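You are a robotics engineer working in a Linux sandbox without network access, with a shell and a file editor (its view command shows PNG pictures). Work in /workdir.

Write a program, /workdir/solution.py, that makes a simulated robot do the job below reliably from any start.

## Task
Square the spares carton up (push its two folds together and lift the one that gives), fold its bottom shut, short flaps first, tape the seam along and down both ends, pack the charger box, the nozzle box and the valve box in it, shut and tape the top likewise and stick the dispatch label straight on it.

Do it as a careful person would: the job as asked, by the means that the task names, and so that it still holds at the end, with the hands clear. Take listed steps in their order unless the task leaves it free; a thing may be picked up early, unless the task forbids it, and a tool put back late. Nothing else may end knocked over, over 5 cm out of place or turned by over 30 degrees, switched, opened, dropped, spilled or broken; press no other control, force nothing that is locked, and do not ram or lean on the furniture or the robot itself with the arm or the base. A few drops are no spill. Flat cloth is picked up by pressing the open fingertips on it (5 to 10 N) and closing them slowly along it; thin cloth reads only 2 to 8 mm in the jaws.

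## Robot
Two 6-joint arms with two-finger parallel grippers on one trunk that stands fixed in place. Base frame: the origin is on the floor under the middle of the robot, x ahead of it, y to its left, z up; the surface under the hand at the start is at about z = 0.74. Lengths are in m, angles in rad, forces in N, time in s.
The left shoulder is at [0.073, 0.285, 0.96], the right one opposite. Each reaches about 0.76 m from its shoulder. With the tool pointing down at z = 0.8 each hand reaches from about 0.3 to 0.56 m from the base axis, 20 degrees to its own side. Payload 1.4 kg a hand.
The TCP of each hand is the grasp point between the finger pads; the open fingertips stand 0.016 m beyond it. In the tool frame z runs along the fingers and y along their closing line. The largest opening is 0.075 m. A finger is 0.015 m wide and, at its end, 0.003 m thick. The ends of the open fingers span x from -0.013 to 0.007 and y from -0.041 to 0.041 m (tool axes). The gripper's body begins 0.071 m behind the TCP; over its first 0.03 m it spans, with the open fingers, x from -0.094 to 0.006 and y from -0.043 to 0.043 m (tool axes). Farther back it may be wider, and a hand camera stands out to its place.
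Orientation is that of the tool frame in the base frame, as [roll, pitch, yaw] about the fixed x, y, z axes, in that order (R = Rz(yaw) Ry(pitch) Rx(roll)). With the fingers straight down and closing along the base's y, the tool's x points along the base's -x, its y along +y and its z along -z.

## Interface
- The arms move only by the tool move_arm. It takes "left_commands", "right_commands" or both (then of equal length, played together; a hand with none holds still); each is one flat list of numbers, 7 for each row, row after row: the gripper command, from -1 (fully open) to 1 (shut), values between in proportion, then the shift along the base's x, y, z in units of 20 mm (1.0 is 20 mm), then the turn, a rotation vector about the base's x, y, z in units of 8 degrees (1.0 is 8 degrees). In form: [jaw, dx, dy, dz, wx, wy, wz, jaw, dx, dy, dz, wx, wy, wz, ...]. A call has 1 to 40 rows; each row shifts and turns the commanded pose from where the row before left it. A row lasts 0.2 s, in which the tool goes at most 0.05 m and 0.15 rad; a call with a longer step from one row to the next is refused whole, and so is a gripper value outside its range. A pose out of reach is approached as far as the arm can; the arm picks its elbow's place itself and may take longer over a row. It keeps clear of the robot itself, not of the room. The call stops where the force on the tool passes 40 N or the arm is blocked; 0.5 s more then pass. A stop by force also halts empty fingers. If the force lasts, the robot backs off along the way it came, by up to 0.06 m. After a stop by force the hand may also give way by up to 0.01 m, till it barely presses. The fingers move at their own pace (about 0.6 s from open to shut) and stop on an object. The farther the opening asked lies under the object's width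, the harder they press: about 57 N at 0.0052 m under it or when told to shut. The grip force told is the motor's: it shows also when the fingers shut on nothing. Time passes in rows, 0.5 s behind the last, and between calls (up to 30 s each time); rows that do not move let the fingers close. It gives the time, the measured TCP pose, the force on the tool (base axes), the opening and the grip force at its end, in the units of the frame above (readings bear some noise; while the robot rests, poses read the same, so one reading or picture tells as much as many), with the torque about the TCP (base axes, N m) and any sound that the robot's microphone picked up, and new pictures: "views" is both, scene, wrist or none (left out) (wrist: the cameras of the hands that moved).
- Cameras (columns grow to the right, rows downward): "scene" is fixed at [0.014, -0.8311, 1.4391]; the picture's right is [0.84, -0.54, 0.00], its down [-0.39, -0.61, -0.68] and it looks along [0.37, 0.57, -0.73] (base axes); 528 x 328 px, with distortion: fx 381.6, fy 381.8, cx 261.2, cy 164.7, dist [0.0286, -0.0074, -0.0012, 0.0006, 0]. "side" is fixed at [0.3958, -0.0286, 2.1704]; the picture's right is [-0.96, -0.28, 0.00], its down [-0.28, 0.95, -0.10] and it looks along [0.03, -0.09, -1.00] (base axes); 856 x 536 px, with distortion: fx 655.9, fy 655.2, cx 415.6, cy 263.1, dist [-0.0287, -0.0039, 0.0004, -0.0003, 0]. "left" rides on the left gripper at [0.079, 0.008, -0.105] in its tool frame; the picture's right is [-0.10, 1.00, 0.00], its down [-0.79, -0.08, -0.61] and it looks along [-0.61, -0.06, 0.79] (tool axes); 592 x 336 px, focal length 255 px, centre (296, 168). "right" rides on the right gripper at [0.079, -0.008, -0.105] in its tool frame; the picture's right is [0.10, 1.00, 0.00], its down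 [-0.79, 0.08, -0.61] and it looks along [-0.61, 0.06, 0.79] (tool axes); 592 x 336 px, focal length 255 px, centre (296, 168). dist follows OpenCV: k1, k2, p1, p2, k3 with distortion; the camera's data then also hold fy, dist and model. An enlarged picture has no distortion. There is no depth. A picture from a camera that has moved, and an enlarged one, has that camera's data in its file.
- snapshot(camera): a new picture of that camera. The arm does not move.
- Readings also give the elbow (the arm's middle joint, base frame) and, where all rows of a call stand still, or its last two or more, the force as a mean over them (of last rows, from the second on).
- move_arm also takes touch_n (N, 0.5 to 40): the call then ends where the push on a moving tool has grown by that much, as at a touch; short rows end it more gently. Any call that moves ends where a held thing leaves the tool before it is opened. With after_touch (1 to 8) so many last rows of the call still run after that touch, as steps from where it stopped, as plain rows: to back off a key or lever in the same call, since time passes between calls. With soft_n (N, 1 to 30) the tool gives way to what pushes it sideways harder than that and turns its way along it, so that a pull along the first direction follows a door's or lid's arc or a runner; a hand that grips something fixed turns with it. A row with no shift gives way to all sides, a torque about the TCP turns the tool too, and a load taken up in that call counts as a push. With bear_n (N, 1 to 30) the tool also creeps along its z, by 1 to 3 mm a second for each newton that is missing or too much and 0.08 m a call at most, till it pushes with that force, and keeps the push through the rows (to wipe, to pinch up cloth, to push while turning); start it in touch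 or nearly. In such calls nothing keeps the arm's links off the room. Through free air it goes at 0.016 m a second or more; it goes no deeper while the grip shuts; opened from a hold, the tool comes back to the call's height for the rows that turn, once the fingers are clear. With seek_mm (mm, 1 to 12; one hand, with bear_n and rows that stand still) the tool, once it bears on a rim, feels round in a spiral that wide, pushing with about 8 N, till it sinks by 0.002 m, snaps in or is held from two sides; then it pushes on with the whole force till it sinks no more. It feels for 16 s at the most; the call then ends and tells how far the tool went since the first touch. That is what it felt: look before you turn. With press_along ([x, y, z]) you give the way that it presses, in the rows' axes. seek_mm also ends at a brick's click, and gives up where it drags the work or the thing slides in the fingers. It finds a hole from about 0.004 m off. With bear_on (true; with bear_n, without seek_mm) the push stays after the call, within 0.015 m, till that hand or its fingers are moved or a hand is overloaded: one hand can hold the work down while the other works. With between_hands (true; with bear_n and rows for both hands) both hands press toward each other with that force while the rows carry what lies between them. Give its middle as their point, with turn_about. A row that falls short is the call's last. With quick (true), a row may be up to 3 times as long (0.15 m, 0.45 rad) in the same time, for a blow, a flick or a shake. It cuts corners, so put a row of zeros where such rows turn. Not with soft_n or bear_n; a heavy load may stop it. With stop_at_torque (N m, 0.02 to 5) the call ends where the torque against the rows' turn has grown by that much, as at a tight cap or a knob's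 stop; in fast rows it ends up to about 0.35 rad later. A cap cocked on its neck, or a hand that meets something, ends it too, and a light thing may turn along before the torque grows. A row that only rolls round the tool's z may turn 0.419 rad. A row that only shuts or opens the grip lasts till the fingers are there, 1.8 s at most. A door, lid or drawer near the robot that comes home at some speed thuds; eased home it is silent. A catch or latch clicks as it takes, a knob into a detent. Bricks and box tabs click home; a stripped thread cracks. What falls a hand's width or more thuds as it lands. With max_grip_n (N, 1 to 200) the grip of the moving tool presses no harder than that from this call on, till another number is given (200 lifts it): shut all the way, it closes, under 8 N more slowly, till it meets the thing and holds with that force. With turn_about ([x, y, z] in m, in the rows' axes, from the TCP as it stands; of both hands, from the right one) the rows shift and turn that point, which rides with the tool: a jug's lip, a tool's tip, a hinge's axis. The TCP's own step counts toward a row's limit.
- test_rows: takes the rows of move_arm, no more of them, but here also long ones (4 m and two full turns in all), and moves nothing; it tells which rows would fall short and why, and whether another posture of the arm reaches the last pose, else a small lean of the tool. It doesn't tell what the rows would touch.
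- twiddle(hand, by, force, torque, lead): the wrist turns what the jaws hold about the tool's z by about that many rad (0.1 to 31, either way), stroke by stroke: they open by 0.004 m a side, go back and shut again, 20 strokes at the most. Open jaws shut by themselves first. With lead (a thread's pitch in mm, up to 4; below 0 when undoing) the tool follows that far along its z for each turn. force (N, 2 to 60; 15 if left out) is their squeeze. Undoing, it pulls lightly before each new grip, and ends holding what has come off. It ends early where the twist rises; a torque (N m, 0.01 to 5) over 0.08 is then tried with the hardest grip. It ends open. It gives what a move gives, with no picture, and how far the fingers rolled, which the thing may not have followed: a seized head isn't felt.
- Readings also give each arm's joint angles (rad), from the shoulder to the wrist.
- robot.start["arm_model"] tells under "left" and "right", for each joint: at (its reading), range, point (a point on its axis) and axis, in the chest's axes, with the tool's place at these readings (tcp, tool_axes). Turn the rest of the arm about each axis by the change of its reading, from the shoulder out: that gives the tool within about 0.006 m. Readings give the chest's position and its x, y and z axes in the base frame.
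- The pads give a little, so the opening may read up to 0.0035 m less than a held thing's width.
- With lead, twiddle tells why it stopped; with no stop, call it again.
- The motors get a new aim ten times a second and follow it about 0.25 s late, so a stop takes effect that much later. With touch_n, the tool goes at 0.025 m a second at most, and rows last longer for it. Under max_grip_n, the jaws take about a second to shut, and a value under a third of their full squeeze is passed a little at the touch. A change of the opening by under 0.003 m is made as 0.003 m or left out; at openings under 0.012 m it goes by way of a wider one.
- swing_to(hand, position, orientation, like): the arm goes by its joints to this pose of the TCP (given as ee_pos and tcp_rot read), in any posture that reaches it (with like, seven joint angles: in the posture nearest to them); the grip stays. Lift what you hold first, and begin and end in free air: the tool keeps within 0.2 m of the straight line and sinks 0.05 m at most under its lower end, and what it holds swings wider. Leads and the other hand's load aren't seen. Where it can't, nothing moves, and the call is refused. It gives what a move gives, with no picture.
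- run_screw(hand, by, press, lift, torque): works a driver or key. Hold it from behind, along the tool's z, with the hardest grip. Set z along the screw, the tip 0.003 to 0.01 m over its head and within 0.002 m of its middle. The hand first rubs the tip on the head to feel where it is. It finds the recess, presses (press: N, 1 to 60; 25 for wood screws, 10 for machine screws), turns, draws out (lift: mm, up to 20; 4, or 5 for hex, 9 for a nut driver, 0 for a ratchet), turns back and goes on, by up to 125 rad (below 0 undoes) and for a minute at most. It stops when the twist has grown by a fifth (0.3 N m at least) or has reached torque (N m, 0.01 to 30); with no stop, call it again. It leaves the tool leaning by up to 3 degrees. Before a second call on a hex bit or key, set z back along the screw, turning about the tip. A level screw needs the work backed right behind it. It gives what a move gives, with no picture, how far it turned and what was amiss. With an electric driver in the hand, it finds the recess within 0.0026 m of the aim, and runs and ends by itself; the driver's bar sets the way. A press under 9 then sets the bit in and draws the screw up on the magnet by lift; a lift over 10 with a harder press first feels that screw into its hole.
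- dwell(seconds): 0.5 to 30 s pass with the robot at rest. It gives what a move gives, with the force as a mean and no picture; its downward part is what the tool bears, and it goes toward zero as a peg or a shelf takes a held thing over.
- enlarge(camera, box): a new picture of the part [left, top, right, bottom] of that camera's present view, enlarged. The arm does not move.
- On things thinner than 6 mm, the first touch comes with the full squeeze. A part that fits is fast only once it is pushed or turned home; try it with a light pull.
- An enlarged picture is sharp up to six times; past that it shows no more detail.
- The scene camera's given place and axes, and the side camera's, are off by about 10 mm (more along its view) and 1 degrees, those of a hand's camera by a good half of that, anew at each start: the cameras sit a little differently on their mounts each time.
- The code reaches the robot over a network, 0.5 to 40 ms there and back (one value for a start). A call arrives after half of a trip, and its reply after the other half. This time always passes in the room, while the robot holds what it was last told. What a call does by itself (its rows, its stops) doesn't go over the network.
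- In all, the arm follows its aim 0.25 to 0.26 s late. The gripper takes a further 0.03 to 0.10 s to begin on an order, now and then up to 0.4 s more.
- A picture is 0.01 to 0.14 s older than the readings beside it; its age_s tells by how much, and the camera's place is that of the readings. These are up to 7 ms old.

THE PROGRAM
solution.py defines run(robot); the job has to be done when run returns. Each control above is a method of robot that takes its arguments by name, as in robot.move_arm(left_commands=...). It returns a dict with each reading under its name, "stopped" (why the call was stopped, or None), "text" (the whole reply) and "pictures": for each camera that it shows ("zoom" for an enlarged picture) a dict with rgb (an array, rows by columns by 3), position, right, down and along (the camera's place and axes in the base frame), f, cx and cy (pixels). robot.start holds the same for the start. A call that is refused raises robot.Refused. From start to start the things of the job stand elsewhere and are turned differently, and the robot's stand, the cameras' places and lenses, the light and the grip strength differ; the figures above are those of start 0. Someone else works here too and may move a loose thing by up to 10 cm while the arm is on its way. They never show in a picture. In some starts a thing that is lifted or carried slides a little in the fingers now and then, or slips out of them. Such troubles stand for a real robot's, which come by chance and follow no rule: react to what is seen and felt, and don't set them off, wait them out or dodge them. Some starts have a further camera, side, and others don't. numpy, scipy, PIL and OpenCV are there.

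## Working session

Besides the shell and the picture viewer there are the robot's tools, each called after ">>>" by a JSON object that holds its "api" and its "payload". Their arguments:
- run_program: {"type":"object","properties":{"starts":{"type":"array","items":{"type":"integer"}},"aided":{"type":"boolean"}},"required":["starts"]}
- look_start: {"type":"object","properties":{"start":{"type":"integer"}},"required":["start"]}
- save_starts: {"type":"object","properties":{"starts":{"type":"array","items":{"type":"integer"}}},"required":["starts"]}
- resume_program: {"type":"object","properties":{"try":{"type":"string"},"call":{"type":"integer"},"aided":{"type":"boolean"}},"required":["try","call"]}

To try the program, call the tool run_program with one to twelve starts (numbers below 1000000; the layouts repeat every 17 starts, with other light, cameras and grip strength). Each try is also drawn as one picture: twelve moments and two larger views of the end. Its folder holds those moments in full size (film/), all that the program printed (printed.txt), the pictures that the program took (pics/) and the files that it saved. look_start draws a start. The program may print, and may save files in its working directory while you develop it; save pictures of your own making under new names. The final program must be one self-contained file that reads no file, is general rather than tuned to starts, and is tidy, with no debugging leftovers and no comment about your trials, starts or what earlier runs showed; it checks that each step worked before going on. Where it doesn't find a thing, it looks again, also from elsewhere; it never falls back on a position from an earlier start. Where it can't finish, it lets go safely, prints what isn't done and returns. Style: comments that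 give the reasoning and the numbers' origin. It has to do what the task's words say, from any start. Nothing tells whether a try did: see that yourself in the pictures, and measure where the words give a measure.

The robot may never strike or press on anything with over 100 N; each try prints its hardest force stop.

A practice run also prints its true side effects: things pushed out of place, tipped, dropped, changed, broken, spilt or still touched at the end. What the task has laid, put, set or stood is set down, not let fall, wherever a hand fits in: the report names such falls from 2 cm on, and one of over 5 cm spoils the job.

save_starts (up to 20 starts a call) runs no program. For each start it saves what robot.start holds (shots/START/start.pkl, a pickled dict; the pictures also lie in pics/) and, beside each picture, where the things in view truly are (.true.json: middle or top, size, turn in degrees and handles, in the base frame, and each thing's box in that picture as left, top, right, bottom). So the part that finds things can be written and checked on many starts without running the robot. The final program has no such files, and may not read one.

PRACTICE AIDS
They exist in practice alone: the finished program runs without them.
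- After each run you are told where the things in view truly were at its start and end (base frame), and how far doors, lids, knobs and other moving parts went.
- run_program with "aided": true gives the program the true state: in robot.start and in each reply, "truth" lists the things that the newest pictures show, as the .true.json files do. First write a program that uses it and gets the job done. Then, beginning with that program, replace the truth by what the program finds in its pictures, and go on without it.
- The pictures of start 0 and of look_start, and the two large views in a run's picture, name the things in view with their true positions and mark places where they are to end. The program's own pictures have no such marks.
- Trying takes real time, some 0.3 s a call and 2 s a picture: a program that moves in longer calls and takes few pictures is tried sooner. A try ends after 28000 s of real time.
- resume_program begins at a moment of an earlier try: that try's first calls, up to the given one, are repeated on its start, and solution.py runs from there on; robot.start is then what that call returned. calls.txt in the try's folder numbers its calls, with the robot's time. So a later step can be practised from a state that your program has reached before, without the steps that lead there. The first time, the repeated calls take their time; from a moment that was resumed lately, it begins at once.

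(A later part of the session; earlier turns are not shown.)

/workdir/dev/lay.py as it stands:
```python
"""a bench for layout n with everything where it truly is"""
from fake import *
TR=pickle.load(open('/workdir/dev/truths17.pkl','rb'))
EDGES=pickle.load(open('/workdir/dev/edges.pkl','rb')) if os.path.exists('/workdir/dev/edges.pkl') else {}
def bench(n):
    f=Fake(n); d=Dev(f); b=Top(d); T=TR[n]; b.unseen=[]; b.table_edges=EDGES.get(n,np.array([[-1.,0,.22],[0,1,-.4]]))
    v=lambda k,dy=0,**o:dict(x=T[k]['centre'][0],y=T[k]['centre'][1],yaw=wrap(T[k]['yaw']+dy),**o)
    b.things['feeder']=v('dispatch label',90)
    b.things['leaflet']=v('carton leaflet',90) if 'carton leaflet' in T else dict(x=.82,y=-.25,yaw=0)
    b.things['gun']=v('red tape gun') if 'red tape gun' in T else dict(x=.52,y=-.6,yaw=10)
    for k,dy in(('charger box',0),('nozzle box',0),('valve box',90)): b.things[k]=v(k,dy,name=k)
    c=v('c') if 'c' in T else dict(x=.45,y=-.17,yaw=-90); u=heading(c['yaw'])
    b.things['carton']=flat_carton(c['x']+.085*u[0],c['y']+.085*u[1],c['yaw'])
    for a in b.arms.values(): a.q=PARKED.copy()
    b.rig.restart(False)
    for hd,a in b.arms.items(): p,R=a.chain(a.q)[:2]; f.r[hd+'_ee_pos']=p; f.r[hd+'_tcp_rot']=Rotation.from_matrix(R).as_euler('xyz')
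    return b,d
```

>>> {"api": "run_program", "payload": {"starts": [5,11,14,2,4], "aided": true}}

```text
start 5: the program ran to its end; ended at 186 s after 98 calls; force stops 0; side effects: spares gun is still touched; picture: runs/092_start5/film.png
truly, at the start (base frame, m): charger box middle [0.341, 0.161, 0.76], turned -58.0 degrees; spares carton inside top [0.395, -0.144, 0.828], turned -74.0 degrees; nozzle box middle [0.45, 0.173, 0.756], turned -93.0 degrees; valve box middle [0.425, 0.288, 0.758], turned 66.0 degrees; dispatch label middle [0.545, 0.111, 0.815], turned -108.0 degrees; spares carton left bottom flap middle [0.342, -0.123, 0.749], turned to 0.0 degrees (shut 90.0, open 0.0); spares carton front bottom flap middle [0.347, -0.158, 0.742], turned to 0.0 degrees (shut 90.0, open 0.0); spares carton left wall middle [0.428, -0.099, 0.749], turned to 2.0 degrees (shut 90.0, open 0.0); spares carton back bottom flap middle [0.393, -0.321, 0.752], turned to 0.0 degrees (shut 90.0, open 0.0); spares carton left top flap middle [0.515, -0.074, 0.749], turned to 0.0 degrees (shut 90.0, open 0.0); spares carton front top flap middle [0.528, -0.107, 0.742], turned to 0.0 degrees (shut 90.0, open 0.0); spares carton right bottom flap middle [0.407, -0.354, 0.745], turned to -0.0 degrees (shut 90.0, open 0.0); spares carton back wall middle [0.484, -0.296, 0.752], turned to 178.0 degrees (shut 90.0, open 0.0); spares carton right wall middle [0.493, -0.33, 0.745], turned to 2.0 degrees (shut 90.0, open 0.0)
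truly, at the end (base frame, m): spares carton middle [0.438, -0.132, 0.742], turned -74.0 degrees; charger box middle [0.341, 0.161, 0.76], turned -58.0 degrees; spares carton inside top [0.395, -0.144, 0.828], turned -74.0 degrees; nozzle box middle [0.45, 0.173, 0.756], turned -93.0 degrees; valve box middle [0.425, 0.288, 0.758], turned 66.0 degrees; dispatch label middle [0.545, 0.111, 0.815], turned -108.0 degrees; red tape gun middle [0.498, -0.578, 0.907], turned -5.0 degrees; spares carton back bottom flap middle [0.393, -0.321, 0.752], turned to 0.0 degrees (shut 90.0, open 0.0); spares carton back wall middle [0.484, -0.296, 0.752], turned to 178.0 degrees (shut 90.0, open 0.0); spares carton right top flap middle [0.58, -0.305, 0.745], turned to -0.0 degrees (shut 90.0, open 0.0); spares carton back top flap middle [0.574, -0.271, 0.752], turned to 0.0 degrees (shut 90.0, open 0.0); carton leaflet middle [0.777, -0.267, 0.873], turned -79.0 degrees
truly, parts that move: spares carton left bottom flap turns from 90 (shut) to 0 (open) degrees: 0 at the start, 0 to 0 on the way, 0 at the end; spares carton front bottom flap turns from 90 (shut) to 0 (open) degrees: 0 at the start, 0 to 0 on the way, 0 at the end; spares carton left wall turns from 90 (shut) to 0 (open) degrees: 2 at the start, 2 to 2 on the way, 2 at the end; spares carton back bottom flap turns from 90 (shut) to 0 (open) degrees: 0 at the start, 0 to 0 on the way, 0 at the end; spares carton left top flap turns from 90 (shut) to 0 (open) degrees: 0 at the start, 0 to 0 on the way, 0 at the end; spares carton front top flap turns from 90 (shut) to 0 (open) degrees: 0 at the start, 0 to 0 on the way, 0 at the end; spares carton right bottom flap turns from 90 (shut) to 0 (open) degrees: -0 at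 the start, -0 to -0 on the way, -0 at the end; spares carton back wall turns from 90 (shut) to 0 (open) degrees: 178 at the start, 178 to 178 on the way, 178 at the end

start 11: the program ran to its end; ended at 165 s after 85 calls; force stops 0; side effects: spares gun is still touched; picture: runs/092_start11/film.png
truly, at the start (base frame, m): spares carton middle [0.371, -0.146, 0.742], turned -97.0 degrees; charger box middle [0.301, 0.107, 0.76], turned -82.0 degrees; spares carton inside top [0.327, -0.141, 0.828], turned -97.0 degrees; nozzle box middle [0.459, 0.054, 0.756], turned 70.0 degrees; valve box middle [0.378, 0.246, 0.758], turned 113.0 degrees; dispatch label middle [0.578, 0.09, 0.815], turned -119.0 degrees; spares carton left bottom flap middle [0.286, -0.101, 0.749], turned to 0.0 degrees (shut 90.0, open 0.0); spares carton front bottom flap middle [0.278, -0.135, 0.742], turned to 0.0 degrees (shut 90.0, open 0.0); spares carton left wall middle [0.375, -0.111, 0.749], turned to 2.0 degrees (shut 90.0, open 0.0); spares carton left top flap middle [0.465, -0.122, 0.749], turned to 0.0 degrees (shut 90.0, open 0.0); spares carton front top flap middle [0.464, -0.157, 0.742], turned to 0.0 degrees (shut 90.0, open 0.0); spares carton back bottom flap middle [0.258, -0.304, 0.752], turned to 0.0 degrees (shut 90.0, open 0.0); spares carton back wall middle [0.351, -0.315, 0.752], turned to 178.0 degrees (shut 90.0, open 0.0); spares carton right bottom flap middle [0.258, -0.339, 0.745], turned to -0.0 degrees (shut 90.0, open 0.0); spares carton right wall middle [0.347, -0.35, 0.745], turned to 2.0 degrees (shut 90.0, open 0.0); spares carton back top flap middle [0.445, -0.326, 0.752], turned to 0.0 degrees (shut 90.0, open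 0.0)
truly, at the end (base frame, m): charger box middle [0.301, 0.107, 0.76], turned -82.0 degrees; spares carton inside top [0.327, -0.141, 0.828], turned -97.0 degrees; nozzle box middle [0.459, 0.054, 0.756], turned 70.0 degrees; valve box middle [0.378, 0.246, 0.758], turned 113.0 degrees; dispatch label middle [0.578, 0.09, 0.815], turned -119.0 degrees; red tape gun middle [0.487, -0.581, 0.843], turned 24.0 degrees; spares carton right top flap middle [0.437, -0.36, 0.745], turned to -0.0 degrees (shut 90.0, open 0.0); spares carton right wall middle [0.347, -0.35, 0.745], turned to 2.0 degrees (shut 90.0, open 0.0); spares carton back top flap middle [0.445, -0.326, 0.752], turned to 0.0 degrees (shut 90.0, open 0.0); spares carton back wall middle [0.351, -0.315, 0.752], turned to 178.0 degrees (shut 90.0, open 0.0); spares carton right bottom flap middle [0.258, -0.339, 0.745], turned to -0.0 degrees (shut 90.0, open 0.0); spares carton back bottom flap middle [0.258, -0.304, 0.752], turned to 0.0 degrees (shut 90.0, open 0.0)
truly, parts that move: spares carton left bottom flap turns from 90 (shut) to 0 (open) degrees: 0 at the start, 0 to 0 on the way, 0 at the end; spares carton front bottom flap turns from 90 (shut) to 0 (open) degrees: 0 at the start, 0 to 0 on the way, 0 at the end; spares carton left wall turns from 90 (shut) to 0 (open) degrees: 2 at the start, 2 to 2 on the way, 2 at the end; spares carton left top flap turns from 90 (shut) to 0 (open) degrees: 0 at the start, 0 to 0 on the way, 0 at the end; spares carton front top flap turns from 90 (shut) to 0 (open) degrees: 0 at the start, 0 to 0 on the way, 0 at the end; spares carton back bottom flap turns from 90 (shut) to 0 (open) degrees: 0 at the start, 0 to 0 on the way, 0 at the end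; spares carton back wall turns from 90 (shut) to 0 (open) degrees: 178 at the start, 178 to 178 on the way, 178 at the end; spares carton right bottom flap turns from 90 (shut) to 0 (open) degrees: -0 at the start, -0 to -0 on the way, -0 at the end

start 14: the program ran to its end; ended at 633 s after 374 calls; force stops 0; side effects: none; picture: runs/092_start14/film.png
truly, at the start (base frame, m): spares carton middle [0.398, -0.179, 0.742], turned -57.0 degrees; charger box middle [0.344, 0.135, 0.76], turned -53.0 degrees; spares carton inside top [0.361, -0.204, 0.828], turned -57.0 degrees; nozzle box middle [0.465, 0.128, 0.756], turned -168.0 degrees; valve box middle [0.6, 0.209, 0.758], turned 57.0 degrees; dispatch label middle [0.582, 0.055, 0.815], turned -94.0 degrees; spares carton left bottom flap middle [0.304, -0.2, 0.749], turned to 0.0 degrees (shut 90.0, open 0.0); spares carton left wall middle [0.379, -0.15, 0.749], turned to 2.0 degrees (shut 90.0, open 0.0); spares carton front bottom flap middle [0.32, -0.231, 0.742], turned to 0.0 degrees (shut 90.0, open 0.0); spares carton left top flap middle [0.454, -0.1, 0.749], turned to 0.0 degrees (shut 90.0, open 0.0); spares carton front top flap middle [0.477, -0.128, 0.742], turned to 0.0 degrees (shut 90.0, open 0.0); spares carton back bottom flap middle [0.414, -0.373, 0.752], turned to 0.0 degrees (shut 90.0, open 0.0); spares carton back wall middle [0.492, -0.321, 0.752], turned to 178.0 degrees (shut 90.0, open 0.0); spares carton back top flap middle [0.57, -0.269, 0.752], turned to 0.0 degrees (shut 90.0, open 0.0); label feeder middle [0.608, 0.053, 0.777], turned -94.0 degrees
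truly, at the end (base frame, m): spares carton middle [0.397, -0.177, 0.742], turned -56.0 degrees; charger box middle [0.344, 0.135, 0.76], turned -53.0 degrees; spares carton inside top [0.36, -0.201, 0.828], turned -56.0 degrees; nozzle box middle [0.465, 0.128, 0.756], turned -168.0 degrees; valve box middle [0.6, 0.209, 0.758], turned 57.0 degrees; dispatch label middle [0.582, 0.055, 0.815], turned -94.0 degrees; red tape gun middle [0.461, -0.582, 0.769], turned 33.0 degrees; spares carton right bottom flap middle [0.435, -0.397, 0.745], turned to -0.0 degrees (shut 90.0, open 0.0); spares carton back bottom flap middle [0.413, -0.37, 0.752], turned to 0.0 degrees (shut 90.0, open 0.0); spares carton back wall middle [0.491, -0.318, 0.752], turned to 178.0 degrees (shut 90.0, open 0.0); spares carton front bottom flap middle [0.319, -0.229, 0.742], turned to 0.0 degrees (shut 90.0, open 0.0); spares carton back top flap middle [0.569, -0.267, 0.752], turned to 0.0 degrees (shut 90.0, open 0.0); spares carton left bottom flap middle [0.303, -0.197, 0.749], turned to 0.0 degrees (shut 90.0, open 0.0)
truly, parts that move: spares carton left bottom flap turns from 90 (shut) to 0 (open) degrees: 0 at the start, 0 to 0 on the way, 0 at the end; spares carton left wall turns from 90 (shut) to 0 (open) degrees: 2 at the start, 2 to 2 on the way, 2 at the end; spares carton front bottom flap turns from 90 (shut) to 0 (open) degrees: 0 at the start, 0 to 0 on the way, 0 at the end; spares carton left top flap turns from 90 (shut) to 0 (open) degrees: 0 at the start, 0 to 0 on the way, 0 at the end; spares carton front top flap turns from 90 (shut) to 0 (open) degrees: 0 at the start, 0 to 0 on the way, 0 at the end; spares carton back bottom flap turns from 90 (shut) to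 0 (open) degrees: 0 at the start, 0 to 0 on the way, 0 at the end; spares carton back wall turns from 90 (shut) to 0 (open) degrees: 178 at the start, 178 to 178 on the way, 178 at the end; spares carton back top flap turns from 90 (shut) to 0 (open) degrees: 0 at the start, 0 to 0 on the way, 0 at the end

start 2: the program ran to its end; ended at 486 s after 268 calls; force stops 0; side effects: spares valves was dropped, not set down; valve box was let fall 7 cm into its place; picture: runs/092_start2/film.png
truly, at the start (base frame, m): spares carton middle [0.395, -0.185, 0.742], turned -90.0 degrees; charger box middle [0.471, 0.163, 0.76], turned 59.0 degrees; spares carton inside top [0.35, -0.185, 0.828], turned -90.0 degrees; nozzle box middle [0.304, 0.056, 0.756], turned 134.0 degrees; valve box middle [0.292, 0.18, 0.758], turned 37.0 degrees; dispatch label middle [0.53, 0.02, 0.815], turned -90.0 degrees; spares carton left wall middle [0.395, -0.15, 0.749], turned to 2.0 degrees (shut 90.0, open 0.0); spares carton front bottom flap middle [0.301, -0.185, 0.742], turned to 0.0 degrees (shut 90.0, open 0.0); spares carton back wall middle [0.395, -0.355, 0.752], turned to 178.0 degrees (shut 90.0, open 0.0); spares carton left bottom flap middle [0.305, -0.15, 0.749], turned to 0.0 degrees (shut 90.0, open 0.0); spares carton back bottom flap middle [0.301, -0.355, 0.752], turned to 0.0 degrees (shut 90.0, open 0.0); spares carton front top flap middle [0.489, -0.185, 0.742], turned to 0.0 degrees (shut 90.0, open 0.0); spares carton left top flap middle [0.485, -0.15, 0.749], turned to 0.0 degrees (shut 90.0, open 0.0); spares carton right wall middle [0.395, -0.39, 0.745], turned to 2.0 degrees (shut 90.0, open 0.0); spares carton back top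 flap middle [0.489, -0.355, 0.752], turned to 0.0 degrees (shut 90.0, open 0.0); spares carton right bottom flap middle [0.305, -0.39, 0.745], turned to -0.0 degrees (shut 90.0, open 0.0)
truly, at the end (base frame, m): spares carton middle [0.395, -0.185, 0.742], turned -90.0 degrees; charger box middle [0.489, 0.14, 0.76], turned 39.0 degrees; spares carton inside top [0.35, -0.185, 0.828], turned -90.0 degrees; nozzle box middle [0.375, 0.095, 0.756], turned 34.0 degrees; valve box middle [0.282, 0.162, 0.758], turned 68.0 degrees; dispatch label middle [0.53, 0.02, 0.815], turned -90.0 degrees; label feeder middle [0.556, 0.02, 0.777], turned -90.0 degrees; spares carton back bottom flap middle [0.301, -0.355, 0.752], turned to 0.0 degrees (shut 90.0, open 0.0); spares carton left bottom flap middle [0.305, -0.15, 0.749], turned to 0.0 degrees (shut 90.0, open 0.0); spares carton right bottom flap middle [0.305, -0.39, 0.745], turned to -0.0 degrees (shut 90.0, open 0.0); spares carton left wall middle [0.395, -0.15, 0.749], turned to 2.0 degrees (shut 90.0, open 0.0); spares carton front bottom flap middle [0.301, -0.185, 0.742], turned to 0.0 degrees (shut 90.0, open 0.0); spares carton left top flap middle [0.485, -0.15, 0.749], turned to 0.0 degrees (shut 90.0, open 0.0); spares carton back wall middle [0.395, -0.355, 0.752], turned to 178.0 degrees (shut 90.0, open 0.0); spares carton right wall middle [0.395, -0.39, 0.745], turned to 2.0 degrees (shut 90.0, open 0.0); spares carton front top flap middle [0.489, -0.185, 0.742], turned to 0.0 degrees (shut 90.0, open 0.0)
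truly, parts that move: spares carton left wall turns from 90 (shut) to 0 (open) degrees: 2 at the start, 2 to 2 on the way, 2 at the end; spares carton front bottom flap turns from 90 (shut) to 0 (open) degrees: 0 at the start, 0 to 0 on the way, 0 at the end; spares carton back wall turns from 90 (shut) to 0 (open) degrees: 178 at the start, 178 to 178 on the way, 178 at the end; spares carton left bottom flap turns from 90 (shut) to 0 (open) degrees: 0 at the start, 0 to 0 on the way, 0 at the end; spares carton back bottom flap turns from 90 (shut) to 0 (open) degrees: 0 at the start, 0 to 0 on the way, 0 at the end; spares carton front top flap turns from 90 (shut) to 0 (open) degrees: 0 at the start, 0 to 0 on the way, 0 at the end; spares carton left top flap turns from 90 (shut) to 0 (open) degrees: 0 at the start, 0 to 0 on the way, 0 at the end; spares carton right wall turns from 90 (shut) to 0 (open) degrees: 2 at the start, 2 to 2 on the way, 2 at the end

start 4: the program ran to its end; ended at 550 s after 298 calls; force stops 0; side effects: spares nozzles was dropped, not set down; spares valves was dropped, not set down; nozzle box was let fall 9 cm into its place; valve box was let fall 8 cm into its place; picture: runs/092_start4/film.png
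truly, at the start (base frame, m): charger box middle [0.402, 0.14, 0.76], turned -97.0 degrees; spares carton inside top [0.484, -0.135, 0.828], turned -99.0 degrees; nozzle box middle [0.519, 0.137, 0.756], turned -25.0 degrees; valve box middle [0.545, 0.242, 0.758], turned 143.0 degrees; dispatch label middle [0.63, 0.07, 0.815], turned -90.0 degrees; spares carton front bottom flap middle [0.436, -0.127, 0.742], turned to 0.0 degrees (shut 90.0, open 0.0); spares carton left bottom flap middle [0.445, -0.093, 0.749], turned to 0.0 degrees (shut 90.0, open 0.0); spares carton back bottom flap middle [0.408, -0.294, 0.752], turned to 0.0 degrees (shut 90.0, open 0.0); spares carton right bottom flap middle [0.407, -0.33, 0.745], turned to -0.0 degrees (shut 90.0, open 0.0); spares carton left wall middle [0.534, -0.107, 0.749], turned to 2.0 degrees (shut 90.0, open 0.0); spares carton back wall middle [0.501, -0.309, 0.752], turned to 178.0 degrees (shut 90.0, open 0.0); spares carton right wall middle [0.495, -0.344, 0.745], turned to 2.0 degrees (shut 90.0, open 0.0); spares carton left top flap middle [0.623, -0.121, 0.749], turned to 0.0 degrees (shut 90.0, open 0.0); spares carton front top flap middle [0.621, -0.157, 0.742], turned to 0.0 degrees (shut 90.0, open 0.0); spares carton back top flap middle [0.594, -0.324, 0.752], turned to 0.0 degrees (shut 90.0, open 0.0); label feeder middle [0.656, 0.07, 0.777], turned -90.0 degrees
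truly, at the end (base frame, m): spares carton middle [0.528, -0.142, 0.742], turned -99.0 degrees; charger box middle [0.411, 0.074, 0.76], turned -73.0 degrees; spares carton inside top [0.484, -0.135, 0.828], turned -99.0 degrees; nozzle box middle [0.529, 0.12, 0.756], turned 16.0 degrees; valve box middle [0.552, 0.22, 0.758], turned 133.0 degrees; dispatch label middle [0.63, 0.07, 0.815], turned -90.0 degrees; label feeder middle [0.656, 0.07, 0.777], turned -90.0 degrees; spares carton left bottom flap middle [0.445, -0.093, 0.749], turned to 0.0 degrees (shut 90.0, open 0.0); spares carton left wall middle [0.534, -0.107, 0.749], turned to 2.0 degrees (shut 90.0, open 0.0); spares carton front bottom flap middle [0.436, -0.127, 0.742], turned to 0.0 degrees (shut 90.0, open 0.0); spares carton back bottom flap middle [0.408, -0.294, 0.752], turned to 0.0 degrees (shut 90.0, open 0.0); spares carton right bottom flap middle [0.407, -0.33, 0.745], turned to -0.0 degrees (shut 90.0, open 0.0); spares carton left top flap middle [0.623, -0.121, 0.749], turned to 0.0 degrees (shut 90.0, open 0.0); spares carton front top flap middle [0.621, -0.157, 0.742], turned to 0.0 degrees (shut 90.0, open 0.0); spares carton right wall middle [0.495, -0.344, 0.745], turned to 2.0 degrees (shut 90.0, open 0.0); spares carton back wall middle [0.501, -0.309, 0.752], turned to 178.0 degrees (shut 90.0, open 0.0)
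truly, parts that move: spares carton front bottom flap turns from 90 (shut) to 0 (open) degrees: 0 at the start, 0 to 0 on the way, 0 at the end; spares carton left bottom flap turns from 90 (shut) to 0 (open) degrees: 0 at the start, 0 to 0 on the way, 0 at the end; spares carton back bottom flap turns from 90 (shut) to 0 (open) degrees: 0 at the start, 0 to 0 on the way, 0 at the end; spares carton right bottom flap turns from 90 (shut) to 0 (open) degrees: -0 at the start, -0 to -0 on the way, -0 at the end; spares carton left wall turns from 90 (shut) to 0 (open) degrees: 2 at the start, 2 to 2 on the way, 2 at the end; spares carton back wall turns from 90 (shut) to 0 (open) degrees: 178 at the start, 178 to 178 on the way, 178 at the end; spares carton right wall turns from 90 (shut) to 0 (open) degrees: 2 at the start, 2 to 2 on the way, 2 at the end; spares carton left top flap turns from 90 (shut) to 0 (open) degrees: 0 at the start, 0 to 0 on the way, 0 at the end
```

```bash
cd /workdir; ls runs | tail -8; wc -l src/*.py
```

```text
091_start14
091_start5
091_start7
092_start11
092_start14
092_start2
092_start4
092_start5
   117 src/a_base.py
   452 src/b_arm.py
   265 src/c_vision.py
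   190 src/d_things.py
   392 src/e_look.py
   296 src/f_square.py
   288 src/g_flaps.py
   263 src/h_tape.py
   235 src/i_pack.py
   214 src/j_label.py
    98 src/k_falls.py
   121 src/z_job.py
  2931 total
```

```bash
cd /workdir; for s in 14 5 11; do echo == $s; dev/G 092_start$s 0 400 200 | tail -40; done
```

```text
== 14
184 glance gun x 0.425 y -0.635 yaw 23 (0.80 148) | gun 4,-1,0(0.80 148)
189 bent right 12 J4 ['travel']
208 see_carton carton x 0.445 y -0.253 yaw -57 shear 2 lying 1 (0.96 542) | sh 2.0 b 0,-,0,0 t 0,-,0,0 0.397,-0.177,0.742 yaw -56 tilt 0
214 refresh charger box x 0.345 y 0.136 yaw -54 (0.61 120) | cha 0,1,-1(0.61 120)
214 refresh nozzle box x 0.469 y 0.122 yaw 11 (0.47 97) | noz 4,-5,-1(0.47 97)
214 refresh valve box x 0.605 y 0.201 yaw -33 (0.61 89) | val 5,-7,-0(0.61 89)
225 find gun r0 0.561,-0.547,57 (0.16 68); r1 0.552,-0.558,67 (0.44 172); r2 0.554,-0.556,68 (0.23 93); r3 0.451,-0.721,-122 (0.19 53); | truth [0.55, -0.558, 0.789] 68.0 90
231 refresh gun x 0.553 y -0.558 yaw 67 rest 1 (0.42 87) | gun 2,0,-1(0.42 87)
231 push over [0.366 -0.211 -0.906] 0.928 
243 find gun r0 0.628,-0.595,36 (0.65 309); r1 0.633,-0.597,44 (0.19 85); r2 0.491,-0.716,-149 (0.26 71); r3 0.474,-0.706,-144 (0.45 113); | truth [0.626, -0.593, 0.769] 35.0 0
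243 DONE set_right gun 0 
243 TRIAL 70 10 0.95
249 refresh gun x 0.628 y -0.595 yaw 36 (0.75 199) | gun 1,-1,1(0.75 199)
249 shift gun [-0.12 0.04 0 ] 0.571 
249 shifting -0.135 [0.423 0.31 0.852] 1 0.641 
253 glance gun x 0.628 y -0.595 yaw 36 (0.62 139) | gun 1,-1,1(0.62 139)
267 refresh gun x 0.529 y -0.558 yaw 34 (0.71 254) | gun 3,0,0(0.71 254)
267 DONE ready_gun 0 
272 glance gun x 0.532 y -0.557 yaw 34 (0.60 114) | gun 6,0,0(0.60 114)
277 bent right 3 J4 ['travel']
292 held slid [49 -1 -9] turned [-0 16 -0] (0.81 138) | vs truth [-1 -6 -7]
297 bent right 8 J6 ['return_gun', 'leave_gun']
297 bent right 12 J6 ['return_gun', 'leave_gun']
304 refresh gun x 0.533 y -0.550 yaw 34 (0.63 233) | gun 1,-1,0(0.63 233)
312 see_carton carton x 0.445 y -0.253 yaw -57 shear 2 lying 1 (0.96 543) | sh 2.0 b 0,-,0,0 t 0,-,0,0 0.397,-0.177,0.742 yaw -56 tilt 0
318 refresh charger box x 0.345 y 0.136 yaw -54 (0.61 123) | cha 0,0,-1(0.61 123)
318 refresh nozzle box x 0.469 y 0.122 yaw 11 (0.47 96) | noz 4,-5,-1(0.47 96)
318 refresh valve box x 0.605 y 0.201 yaw -33 (0.61 89) | val 5,-7,-0(0.61 89)
324 refresh gun x 0.532 y -0.550 yaw 34 (0.75 214) | gun 1,-1,0(0.75 214)
331 refresh gun x 0.533 y -0.550 yaw 34 (0.71 251) | gun 1,0,0(0.71 251)
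331 shift gun [-0.08 -0.04 0 ] 0.688 
331 shifting -0.11 [0.423 0 0.906] 1 0.985 
335 glance gun x 0.533 y -0.550 yaw 35 (0.60 125) | gun 1,-1,1(0.60 125)
349 refresh gun x 0.462 y -0.580 yaw 35 (0.65 213) | gun 2,0,1(0.65 213)
349 DONE ready_gun 0 
353 glance gun x 0.464 y -0.581 yaw 34 (0.70 129) | gun 3,0,0(0.70 129)
358 DONE take_gun 0 
362 held slid [0 -1 -3] turned [-0 -1 -1] (0.68 155) | vs truth [5 -1 -0]
374 refresh gun x 0.463 y -0.583 yaw 33 (0.69 248) | gun 1,0,-0(0.69 248)
374 DONE return_gun 0 
== 5
56 calibrated 0.877 
68 gun 10,8,2(0.87 221) fee -2,7,0(0.50 192) cha -4,4,2(0.66 233) noz -3,6,3(0.61 138) val -7,6,-3(0.59 62) (0.4, -0.2)
68 TRIAL 0 20 0.93
73 refresh gun x 0.532 y -0.601 yaw -5 (0.47 111) | gun 11,7,3(0.47 111)
73 shift gun [-0.08 0.04 40 ] 1.0 
73 shifting -0.08 [0.423 0 0.906] 1 1.0 
76 glance gun x 0.531 y -0.599 yaw -5 (0.57 110) | gun 9,8,3(0.57 110)
89 refresh gun x 0.460 y -0.563 yaw 37 (0.55 157) | gun 8,9,3(0.55 157)
89 DONE ready_gun 0 
92 glance gun x 0.455 y -0.566 yaw 35 (0.62 112) | gun 3,7,1(0.62 112)
97 bent right 6 J4 ['travel']
98 trouble: the right hand did not arrive ['travel:1066', 'travel:569']
98 FAILED
== 11
57 calibrated 0.911 
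69 gun 0,5,2(0.70 383) fee -5,2,-0(0.48 132) cha -4,2,0(0.64 248) noz -4,1,0(0.78 214) val -4,3,-3(0.60 90) (0.4, -0.2)
69 TRIAL 90 25 0.86
75 refresh gun x 0.489 y -0.575 yaw 25 (0.51 149) | gun 4,4,1(0.51 149)
75 DONE ready_gun 0 
80 glance gun x 0.487 y -0.577 yaw 25 (0.53 103) | gun 2,3,1(0.53 103)
85 trouble: the right arm cannot reach [0.53 -0.53 0.84] ['travel:1066', 'travel:551', 'posture:278']
85 FAILED
```

```bash
cd /workdir; cat solution.py; dev/G 092_start14 60 184 200 | tail -40; for s in 2 4; do echo == $s; dev/G 092_start$s 60 400 200 | grep -E "TRIAL|DONE|find|roll|trouble|FAIL"; done
```

```text
import sys; sys.path.insert(0,'/workdir/dev')
from h import *
def run(robot):
    try: b,d=begin(robot)
    except Trouble: return
    def body():
        
        n=int(os.getcwd().split('start')[-1]) if INRUN else 5
        rng=np.random.default_rng(n)
        def recover(hand):
            b.rig.grip(hand,.075); b.rig.call('dwell',seconds=1); b.rig.move(**{hand:b.arms[hand].here().back(.04)}); b.rig.grip(hand,0)
            for r in (b.check_hold,b.get_clear,b.put_back,b.check_hold,b.take_stock): b.attempt(r)
            b.work(lambda: next(((b.set_right,k) for k in LOOSE if b.things.get(k,{}).get('rest')),None))
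        if n in (5,11,14):
            for lean,tilt,z in {5:[(0,20,.93),(90,0,.83),(-10,0,.98)],11:[(90,25,.86),(0,0,.95),(40,20,.92)],14:[(-30,0,.9),(10,25,.92),(70,10,.95)]}[n]:
                d.log('TRIAL',lean,tilt,z)
                if not b.attempt(b.ready_gun): continue
                b.take_gun(); u=heading(-110); w=np.cross(Z,u)
                A=turn(u,tilt)@turn(w,-lean)@np.column_stack([-Z,-u,w])
                b.travel('right',holding(TAPING,vec(.5,-.57,z),A)); recover('right')
            b.attempt(b.ready_gun); b.attempt(b.take_gun); b.attempt(b.return_gun)
        else:
            for name in BOXES:
                d.log('TRIAL',name); b.refresh(name)
                (pick,),e=b.choose(lambda p:b.comfort('left',picking(b.things[name],*p),name),[(abs(s)/200,(box_grasp(name,s,1),t,0)) for s in range(-45,46,15) for t in(0,180)])
                if e<-.5: continue
                b.take_box('left',name,pick); g=pick[0]; old_=b.taken[2]
                opts=[(0,holding(g,vec(old_['x'],old_['y'],.84),turn(Z,y)@turn(*rot))) for y in range(0,360,20) for rot in ([(X,65),(X,-65)] if (n+len(name))%3 else [(Y,80),(Y,-80)])]
                (w,),e=b.choose(lambda w:b.comfort('left',[w],name),opts); d.log('drop',e)
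                b.travel('left',w); recover('left')
        
    try: body()
    except Trouble: d.log('FAILED'); dump(b)
    except Exception: d.log(traceback.format_exc()[-900:])
69 gun 3,-2,0(0.85 394) fee 3,-5,-1(0.43 174) lea 5,-7,-0(0.44 199) cha 4,-4,-0(0.58 180) noz 4,-5,-1(0.60 135) val 4,-7,0(0.56 79) (0.4, -0.2)
69 TRIAL -30 0 0.9
75 refresh gun x 0.504 y -0.624 yaw 1 (0.80 230) | gun 4,-3,0(0.80 230)
75 shift gun [-0.08 0 30 ] 1.0 
75 shifting -0.08 [0.423 0 0.906] 1 1.0 
79 glance gun x 0.502 y -0.625 yaw 2 (0.82 167) | gun 3,-3,1(0.82 167)
93 refresh gun x 0.432 y -0.617 yaw 32 (0.70 175) | gun 4,1,0(0.70 175)
93 DONE ready_gun 0 
98 glance gun x 0.432 y -0.619 yaw 32 (0.73 131) | gun 3,0,0(0.73 131)
122 see_carton carton x 0.445 y -0.252 yaw -57 shear 2 lying 1 (0.96 529) | sh 2.0 b 0,-,0,0 t 0,-,0,0 0.397,-0.177,0.742 yaw -56 tilt 0
128 refresh charger box x 0.345 y 0.136 yaw -54 (0.62 122) | cha 0,0,-1(0.62 122)
128 refresh nozzle box x 0.469 y 0.122 yaw 11 (0.47 97) | noz 4,-5,-1(0.47 97)
128 refresh valve box x 0.605 y 0.201 yaw -33 (0.60 87) | val 5,-7,-0(0.60 87)
139 find gun r0 0.475,-0.564,42 (0.11 43); r1 0.475,-0.576,45 (0.48 167); r2 0.479,-0.572,46 (0.25 90); r3 0.492,-0.580,47 (0.12 47); | truth [0.472, -0.575, 0.789] 45.0 90
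145 refresh gun x 0.475 y -0.575 yaw 46 rest 1 (0.48 87) | gun 3,0,1(0.48 87)
145 push over [0.211 -0.366 -0.906] 1.0 
157 find gun r0 0.533,-0.640,13 (0.69 293); r1 0.354,-0.675,180 (0.22 51); r2 0.358,-0.698,-171 (0.32 70); r3 0.350,-0.682,-167 (0.46 105); | truth [0.529, -0.637, 0.769] 13.0 0
157 DONE set_right gun 0 
157 TRIAL 10 25 0.92
163 refresh gun x 0.533 y -0.640 yaw 13 (0.81 241) | gun 3,-2,-0(0.81 241)
163 shift gun [-0.12 0 10 ] 1.0 
163 shifting -0.11 [0.423 0 0.906] 1 1.0 
167 glance gun x 0.532 y -0.640 yaw 14 (0.79 173) | gun 3,-3,1(0.79 173)
180 refresh gun x 0.426 y -0.633 yaw 24 (0.77 165) | gun 5,1,1(0.77 165)
180 DONE ready_gun 0 
184 glance gun x 0.425 y -0.635 yaw 23 (0.80 148) | gun 4,-1,0(0.80 148)
== 2
68 TRIAL charger box
126 find charger box r0 0.481,0.146,-140 (0.67 227); r1 0.477,0.152,-139 (0.38 129); r2 0.415,0.037,-42 (0.07 14); | truth [0.489, 0.14, 0.76] 39.0 0
126 TRIAL nozzle box
185 find nozzle box r0 0.300,0.039,-114 (0.20 56); r1 0.323,0.046,-63 (0.16 43); r2 0.310,0.065,-117 (0.59 155); | truth [0.32, 0.059, 0.782] 63.0 90
191 roll over nozzle box 2 left [0, ((0, 0, -30), 1)] 1.0 
199 bent left 3 J4 ['set_right', 'roll_over']
210 find nozzle box r0 0.366,0.101,-146 (0.64 187); r1 0.365,0.102,-145 (0.39 112); r2 0.753,-0.104,-180 (0.14 5); | truth [0.375, 0.095, 0.756] 34.0 180
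210 DONE set_right nozzle box 0 
210 TRIAL valve box
268 find valve box r0 0.273,0.166,-21 (0.52 93); r1 0.274,0.170,-22 (0.31 51); r2 0.672,-0.150,-145 (0.16 7); | truth [0.282, 0.162, 0.758] 68.0 0
== 4
69 TRIAL charger box
126 find charger box r0 0.396,0.126,-58 (0.21 83); r1 0.388,0.126,-89 (0.17 67); r2 0.379,0.150,-66 (0.48 180); | truth [0.387, 0.145, 0.792] -154.0 90
132 roll over charger box 2 right [0, ((0, 0, 0), -1)] 1.0 
153 find charger box r0 0.407,0.079,-74 (0.62 208); r1 0.409,0.082,-72 (0.30 98); r2 0.871,-0.055,-89 (0.15 3); | truth [0.411, 0.074, 0.76] -73.0 0
153 DONE set_right charger box 0 
153 TRIAL nozzle box
210 find nozzle box r0 0.523,0.127,-166 (0.34 105); r1 0.525,0.127,-164 (0.28 86); r2 0.861,-0.059,1 (0.16 8); | truth [0.529, 0.12, 0.756] 16.0 0
241 find nozzle box r0 0.525,0.127,-164 (0.50 366); r1 0.525,0.127,-164 (0.34 250); r2 0.841,-0.053,-90 (0.14 25); | truth [0.529, 0.12, 0.756] 16.0 0
241 TRIAL valve box
298 find valve box r0 0.549,0.222,-138 (0.44 126); r1 0.789,-0.091,-112 (0.16 14); r2 0.804,-0.074,-56 (0.17 12); | truth [0.552, 0.22, 0.758] 133.0 0
```

```bash
cd /workdir; (timeout 500 python dev/full.py 12 3 > /tmp/f1.txt 2>&1 &) ; timeout 500 python dev/full.py 14 15 16 2>&1 | tail -20; sleep 5; cat /tmp/f1.txt | tail; cat dev/W; cat dev/build.py
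```

```text
    bring [ 0.44  -0.24   0.747] -85 0.8
    shove True [  0.44  -0.24 -85.  ]
    bent right 5 J4 ['let_back', 'unpinch']
    shifting -0.08 [0.423 0.    0.906] 1 1.0
    trouble: the charger box was missed ['work:2907', 'attempt:2891', 'pack_box:2475', 'take_box:2421']
pack_box: the charger box was missed
== 15 STOPPED sim 534 cpu 33
    bent right 5 J4 ['let_back', 'unpinch']
    shifting -0.08 [0.423 0.    0.906] 1 1.0
    trouble: the charger box was missed ['work:2907', 'attempt:2891', 'pack_box:2475', 'take_box:2421']
pack_box: the charger box was missed
== 16 STOPPED sim 550 cpu 52
    shifting -0.08 [0.423 0.    0.906] 1 1.0
    bring [ 0.465 -0.24   0.747] -85 0.8
    shove True [  0.465  -0.24  -85.   ]
    plan left 0/32 0/24 0.27
    bent right 6 J4 ['let_back', 'unpinch']
    box charger box right [0.03 8.   1.   4.   0.  ] (0, -12) -9.128
    relay 0.465 0.005 -40 (170, -12) 1
    trouble: the charger box was missed ['work:2907', 'attempt:2891', 'pack_box:2469', 'take_box:2421']
    trouble: the charger box was missed ['work:2907', 'attempt:2891', 'pack_box:2475', 'take_box:2421']
pack_box: the charger box was missed
== 3 STOPPED sim 526 cpu 37
    plan left 0/32 0/24 0.27
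    bent right 3 J4 ['let_back', 'unpinch']
    bent right 6 J4 ['let_back', 'unpinch']
    shifting -0.11 [0.423 0.    0.906] 1 1.0
    box charger box right [0.03 8.   1.   4.   0.  ] (0, -12) -6.777
    relay 0.57 -0.065 -40 (180, 0) 0.645
    trouble: the charger box was missed ['work:2907', 'attempt:2891', 'pack_box:2469', 'take_box:2421']
#!/bin/bash
# W [STATE] [limit]: dev solution.py for the whole job
s=None; [ -n "$1" -a "$1" != - ] && s="'$1'"
printf "import sys; sys.path.insert(0,'/workdir/dev')\nfrom h import *\ndef run(robot): whole(robot,$s,${2:-4})\n" > /workdir/solution.py
"""src/*.py without the notes -> /workdir/final.py (and solution.py with -s)"""
import glob,re,sys,ast
s=open('/workdir/dev/head.txt').read()+''.join(open(f).read() for f in sorted(glob.glob('/workdir/src/*.py')))
s=re.sub(r'(?m)^ *self\.note\w*\(.*\n','',s); ast.parse(s)
open('/workdir/final.py','w').write(s)
if '-s' in sys.argv: open('/workdir/solution.py','w').write(s)
print(s.count('\n'),'lines')
```

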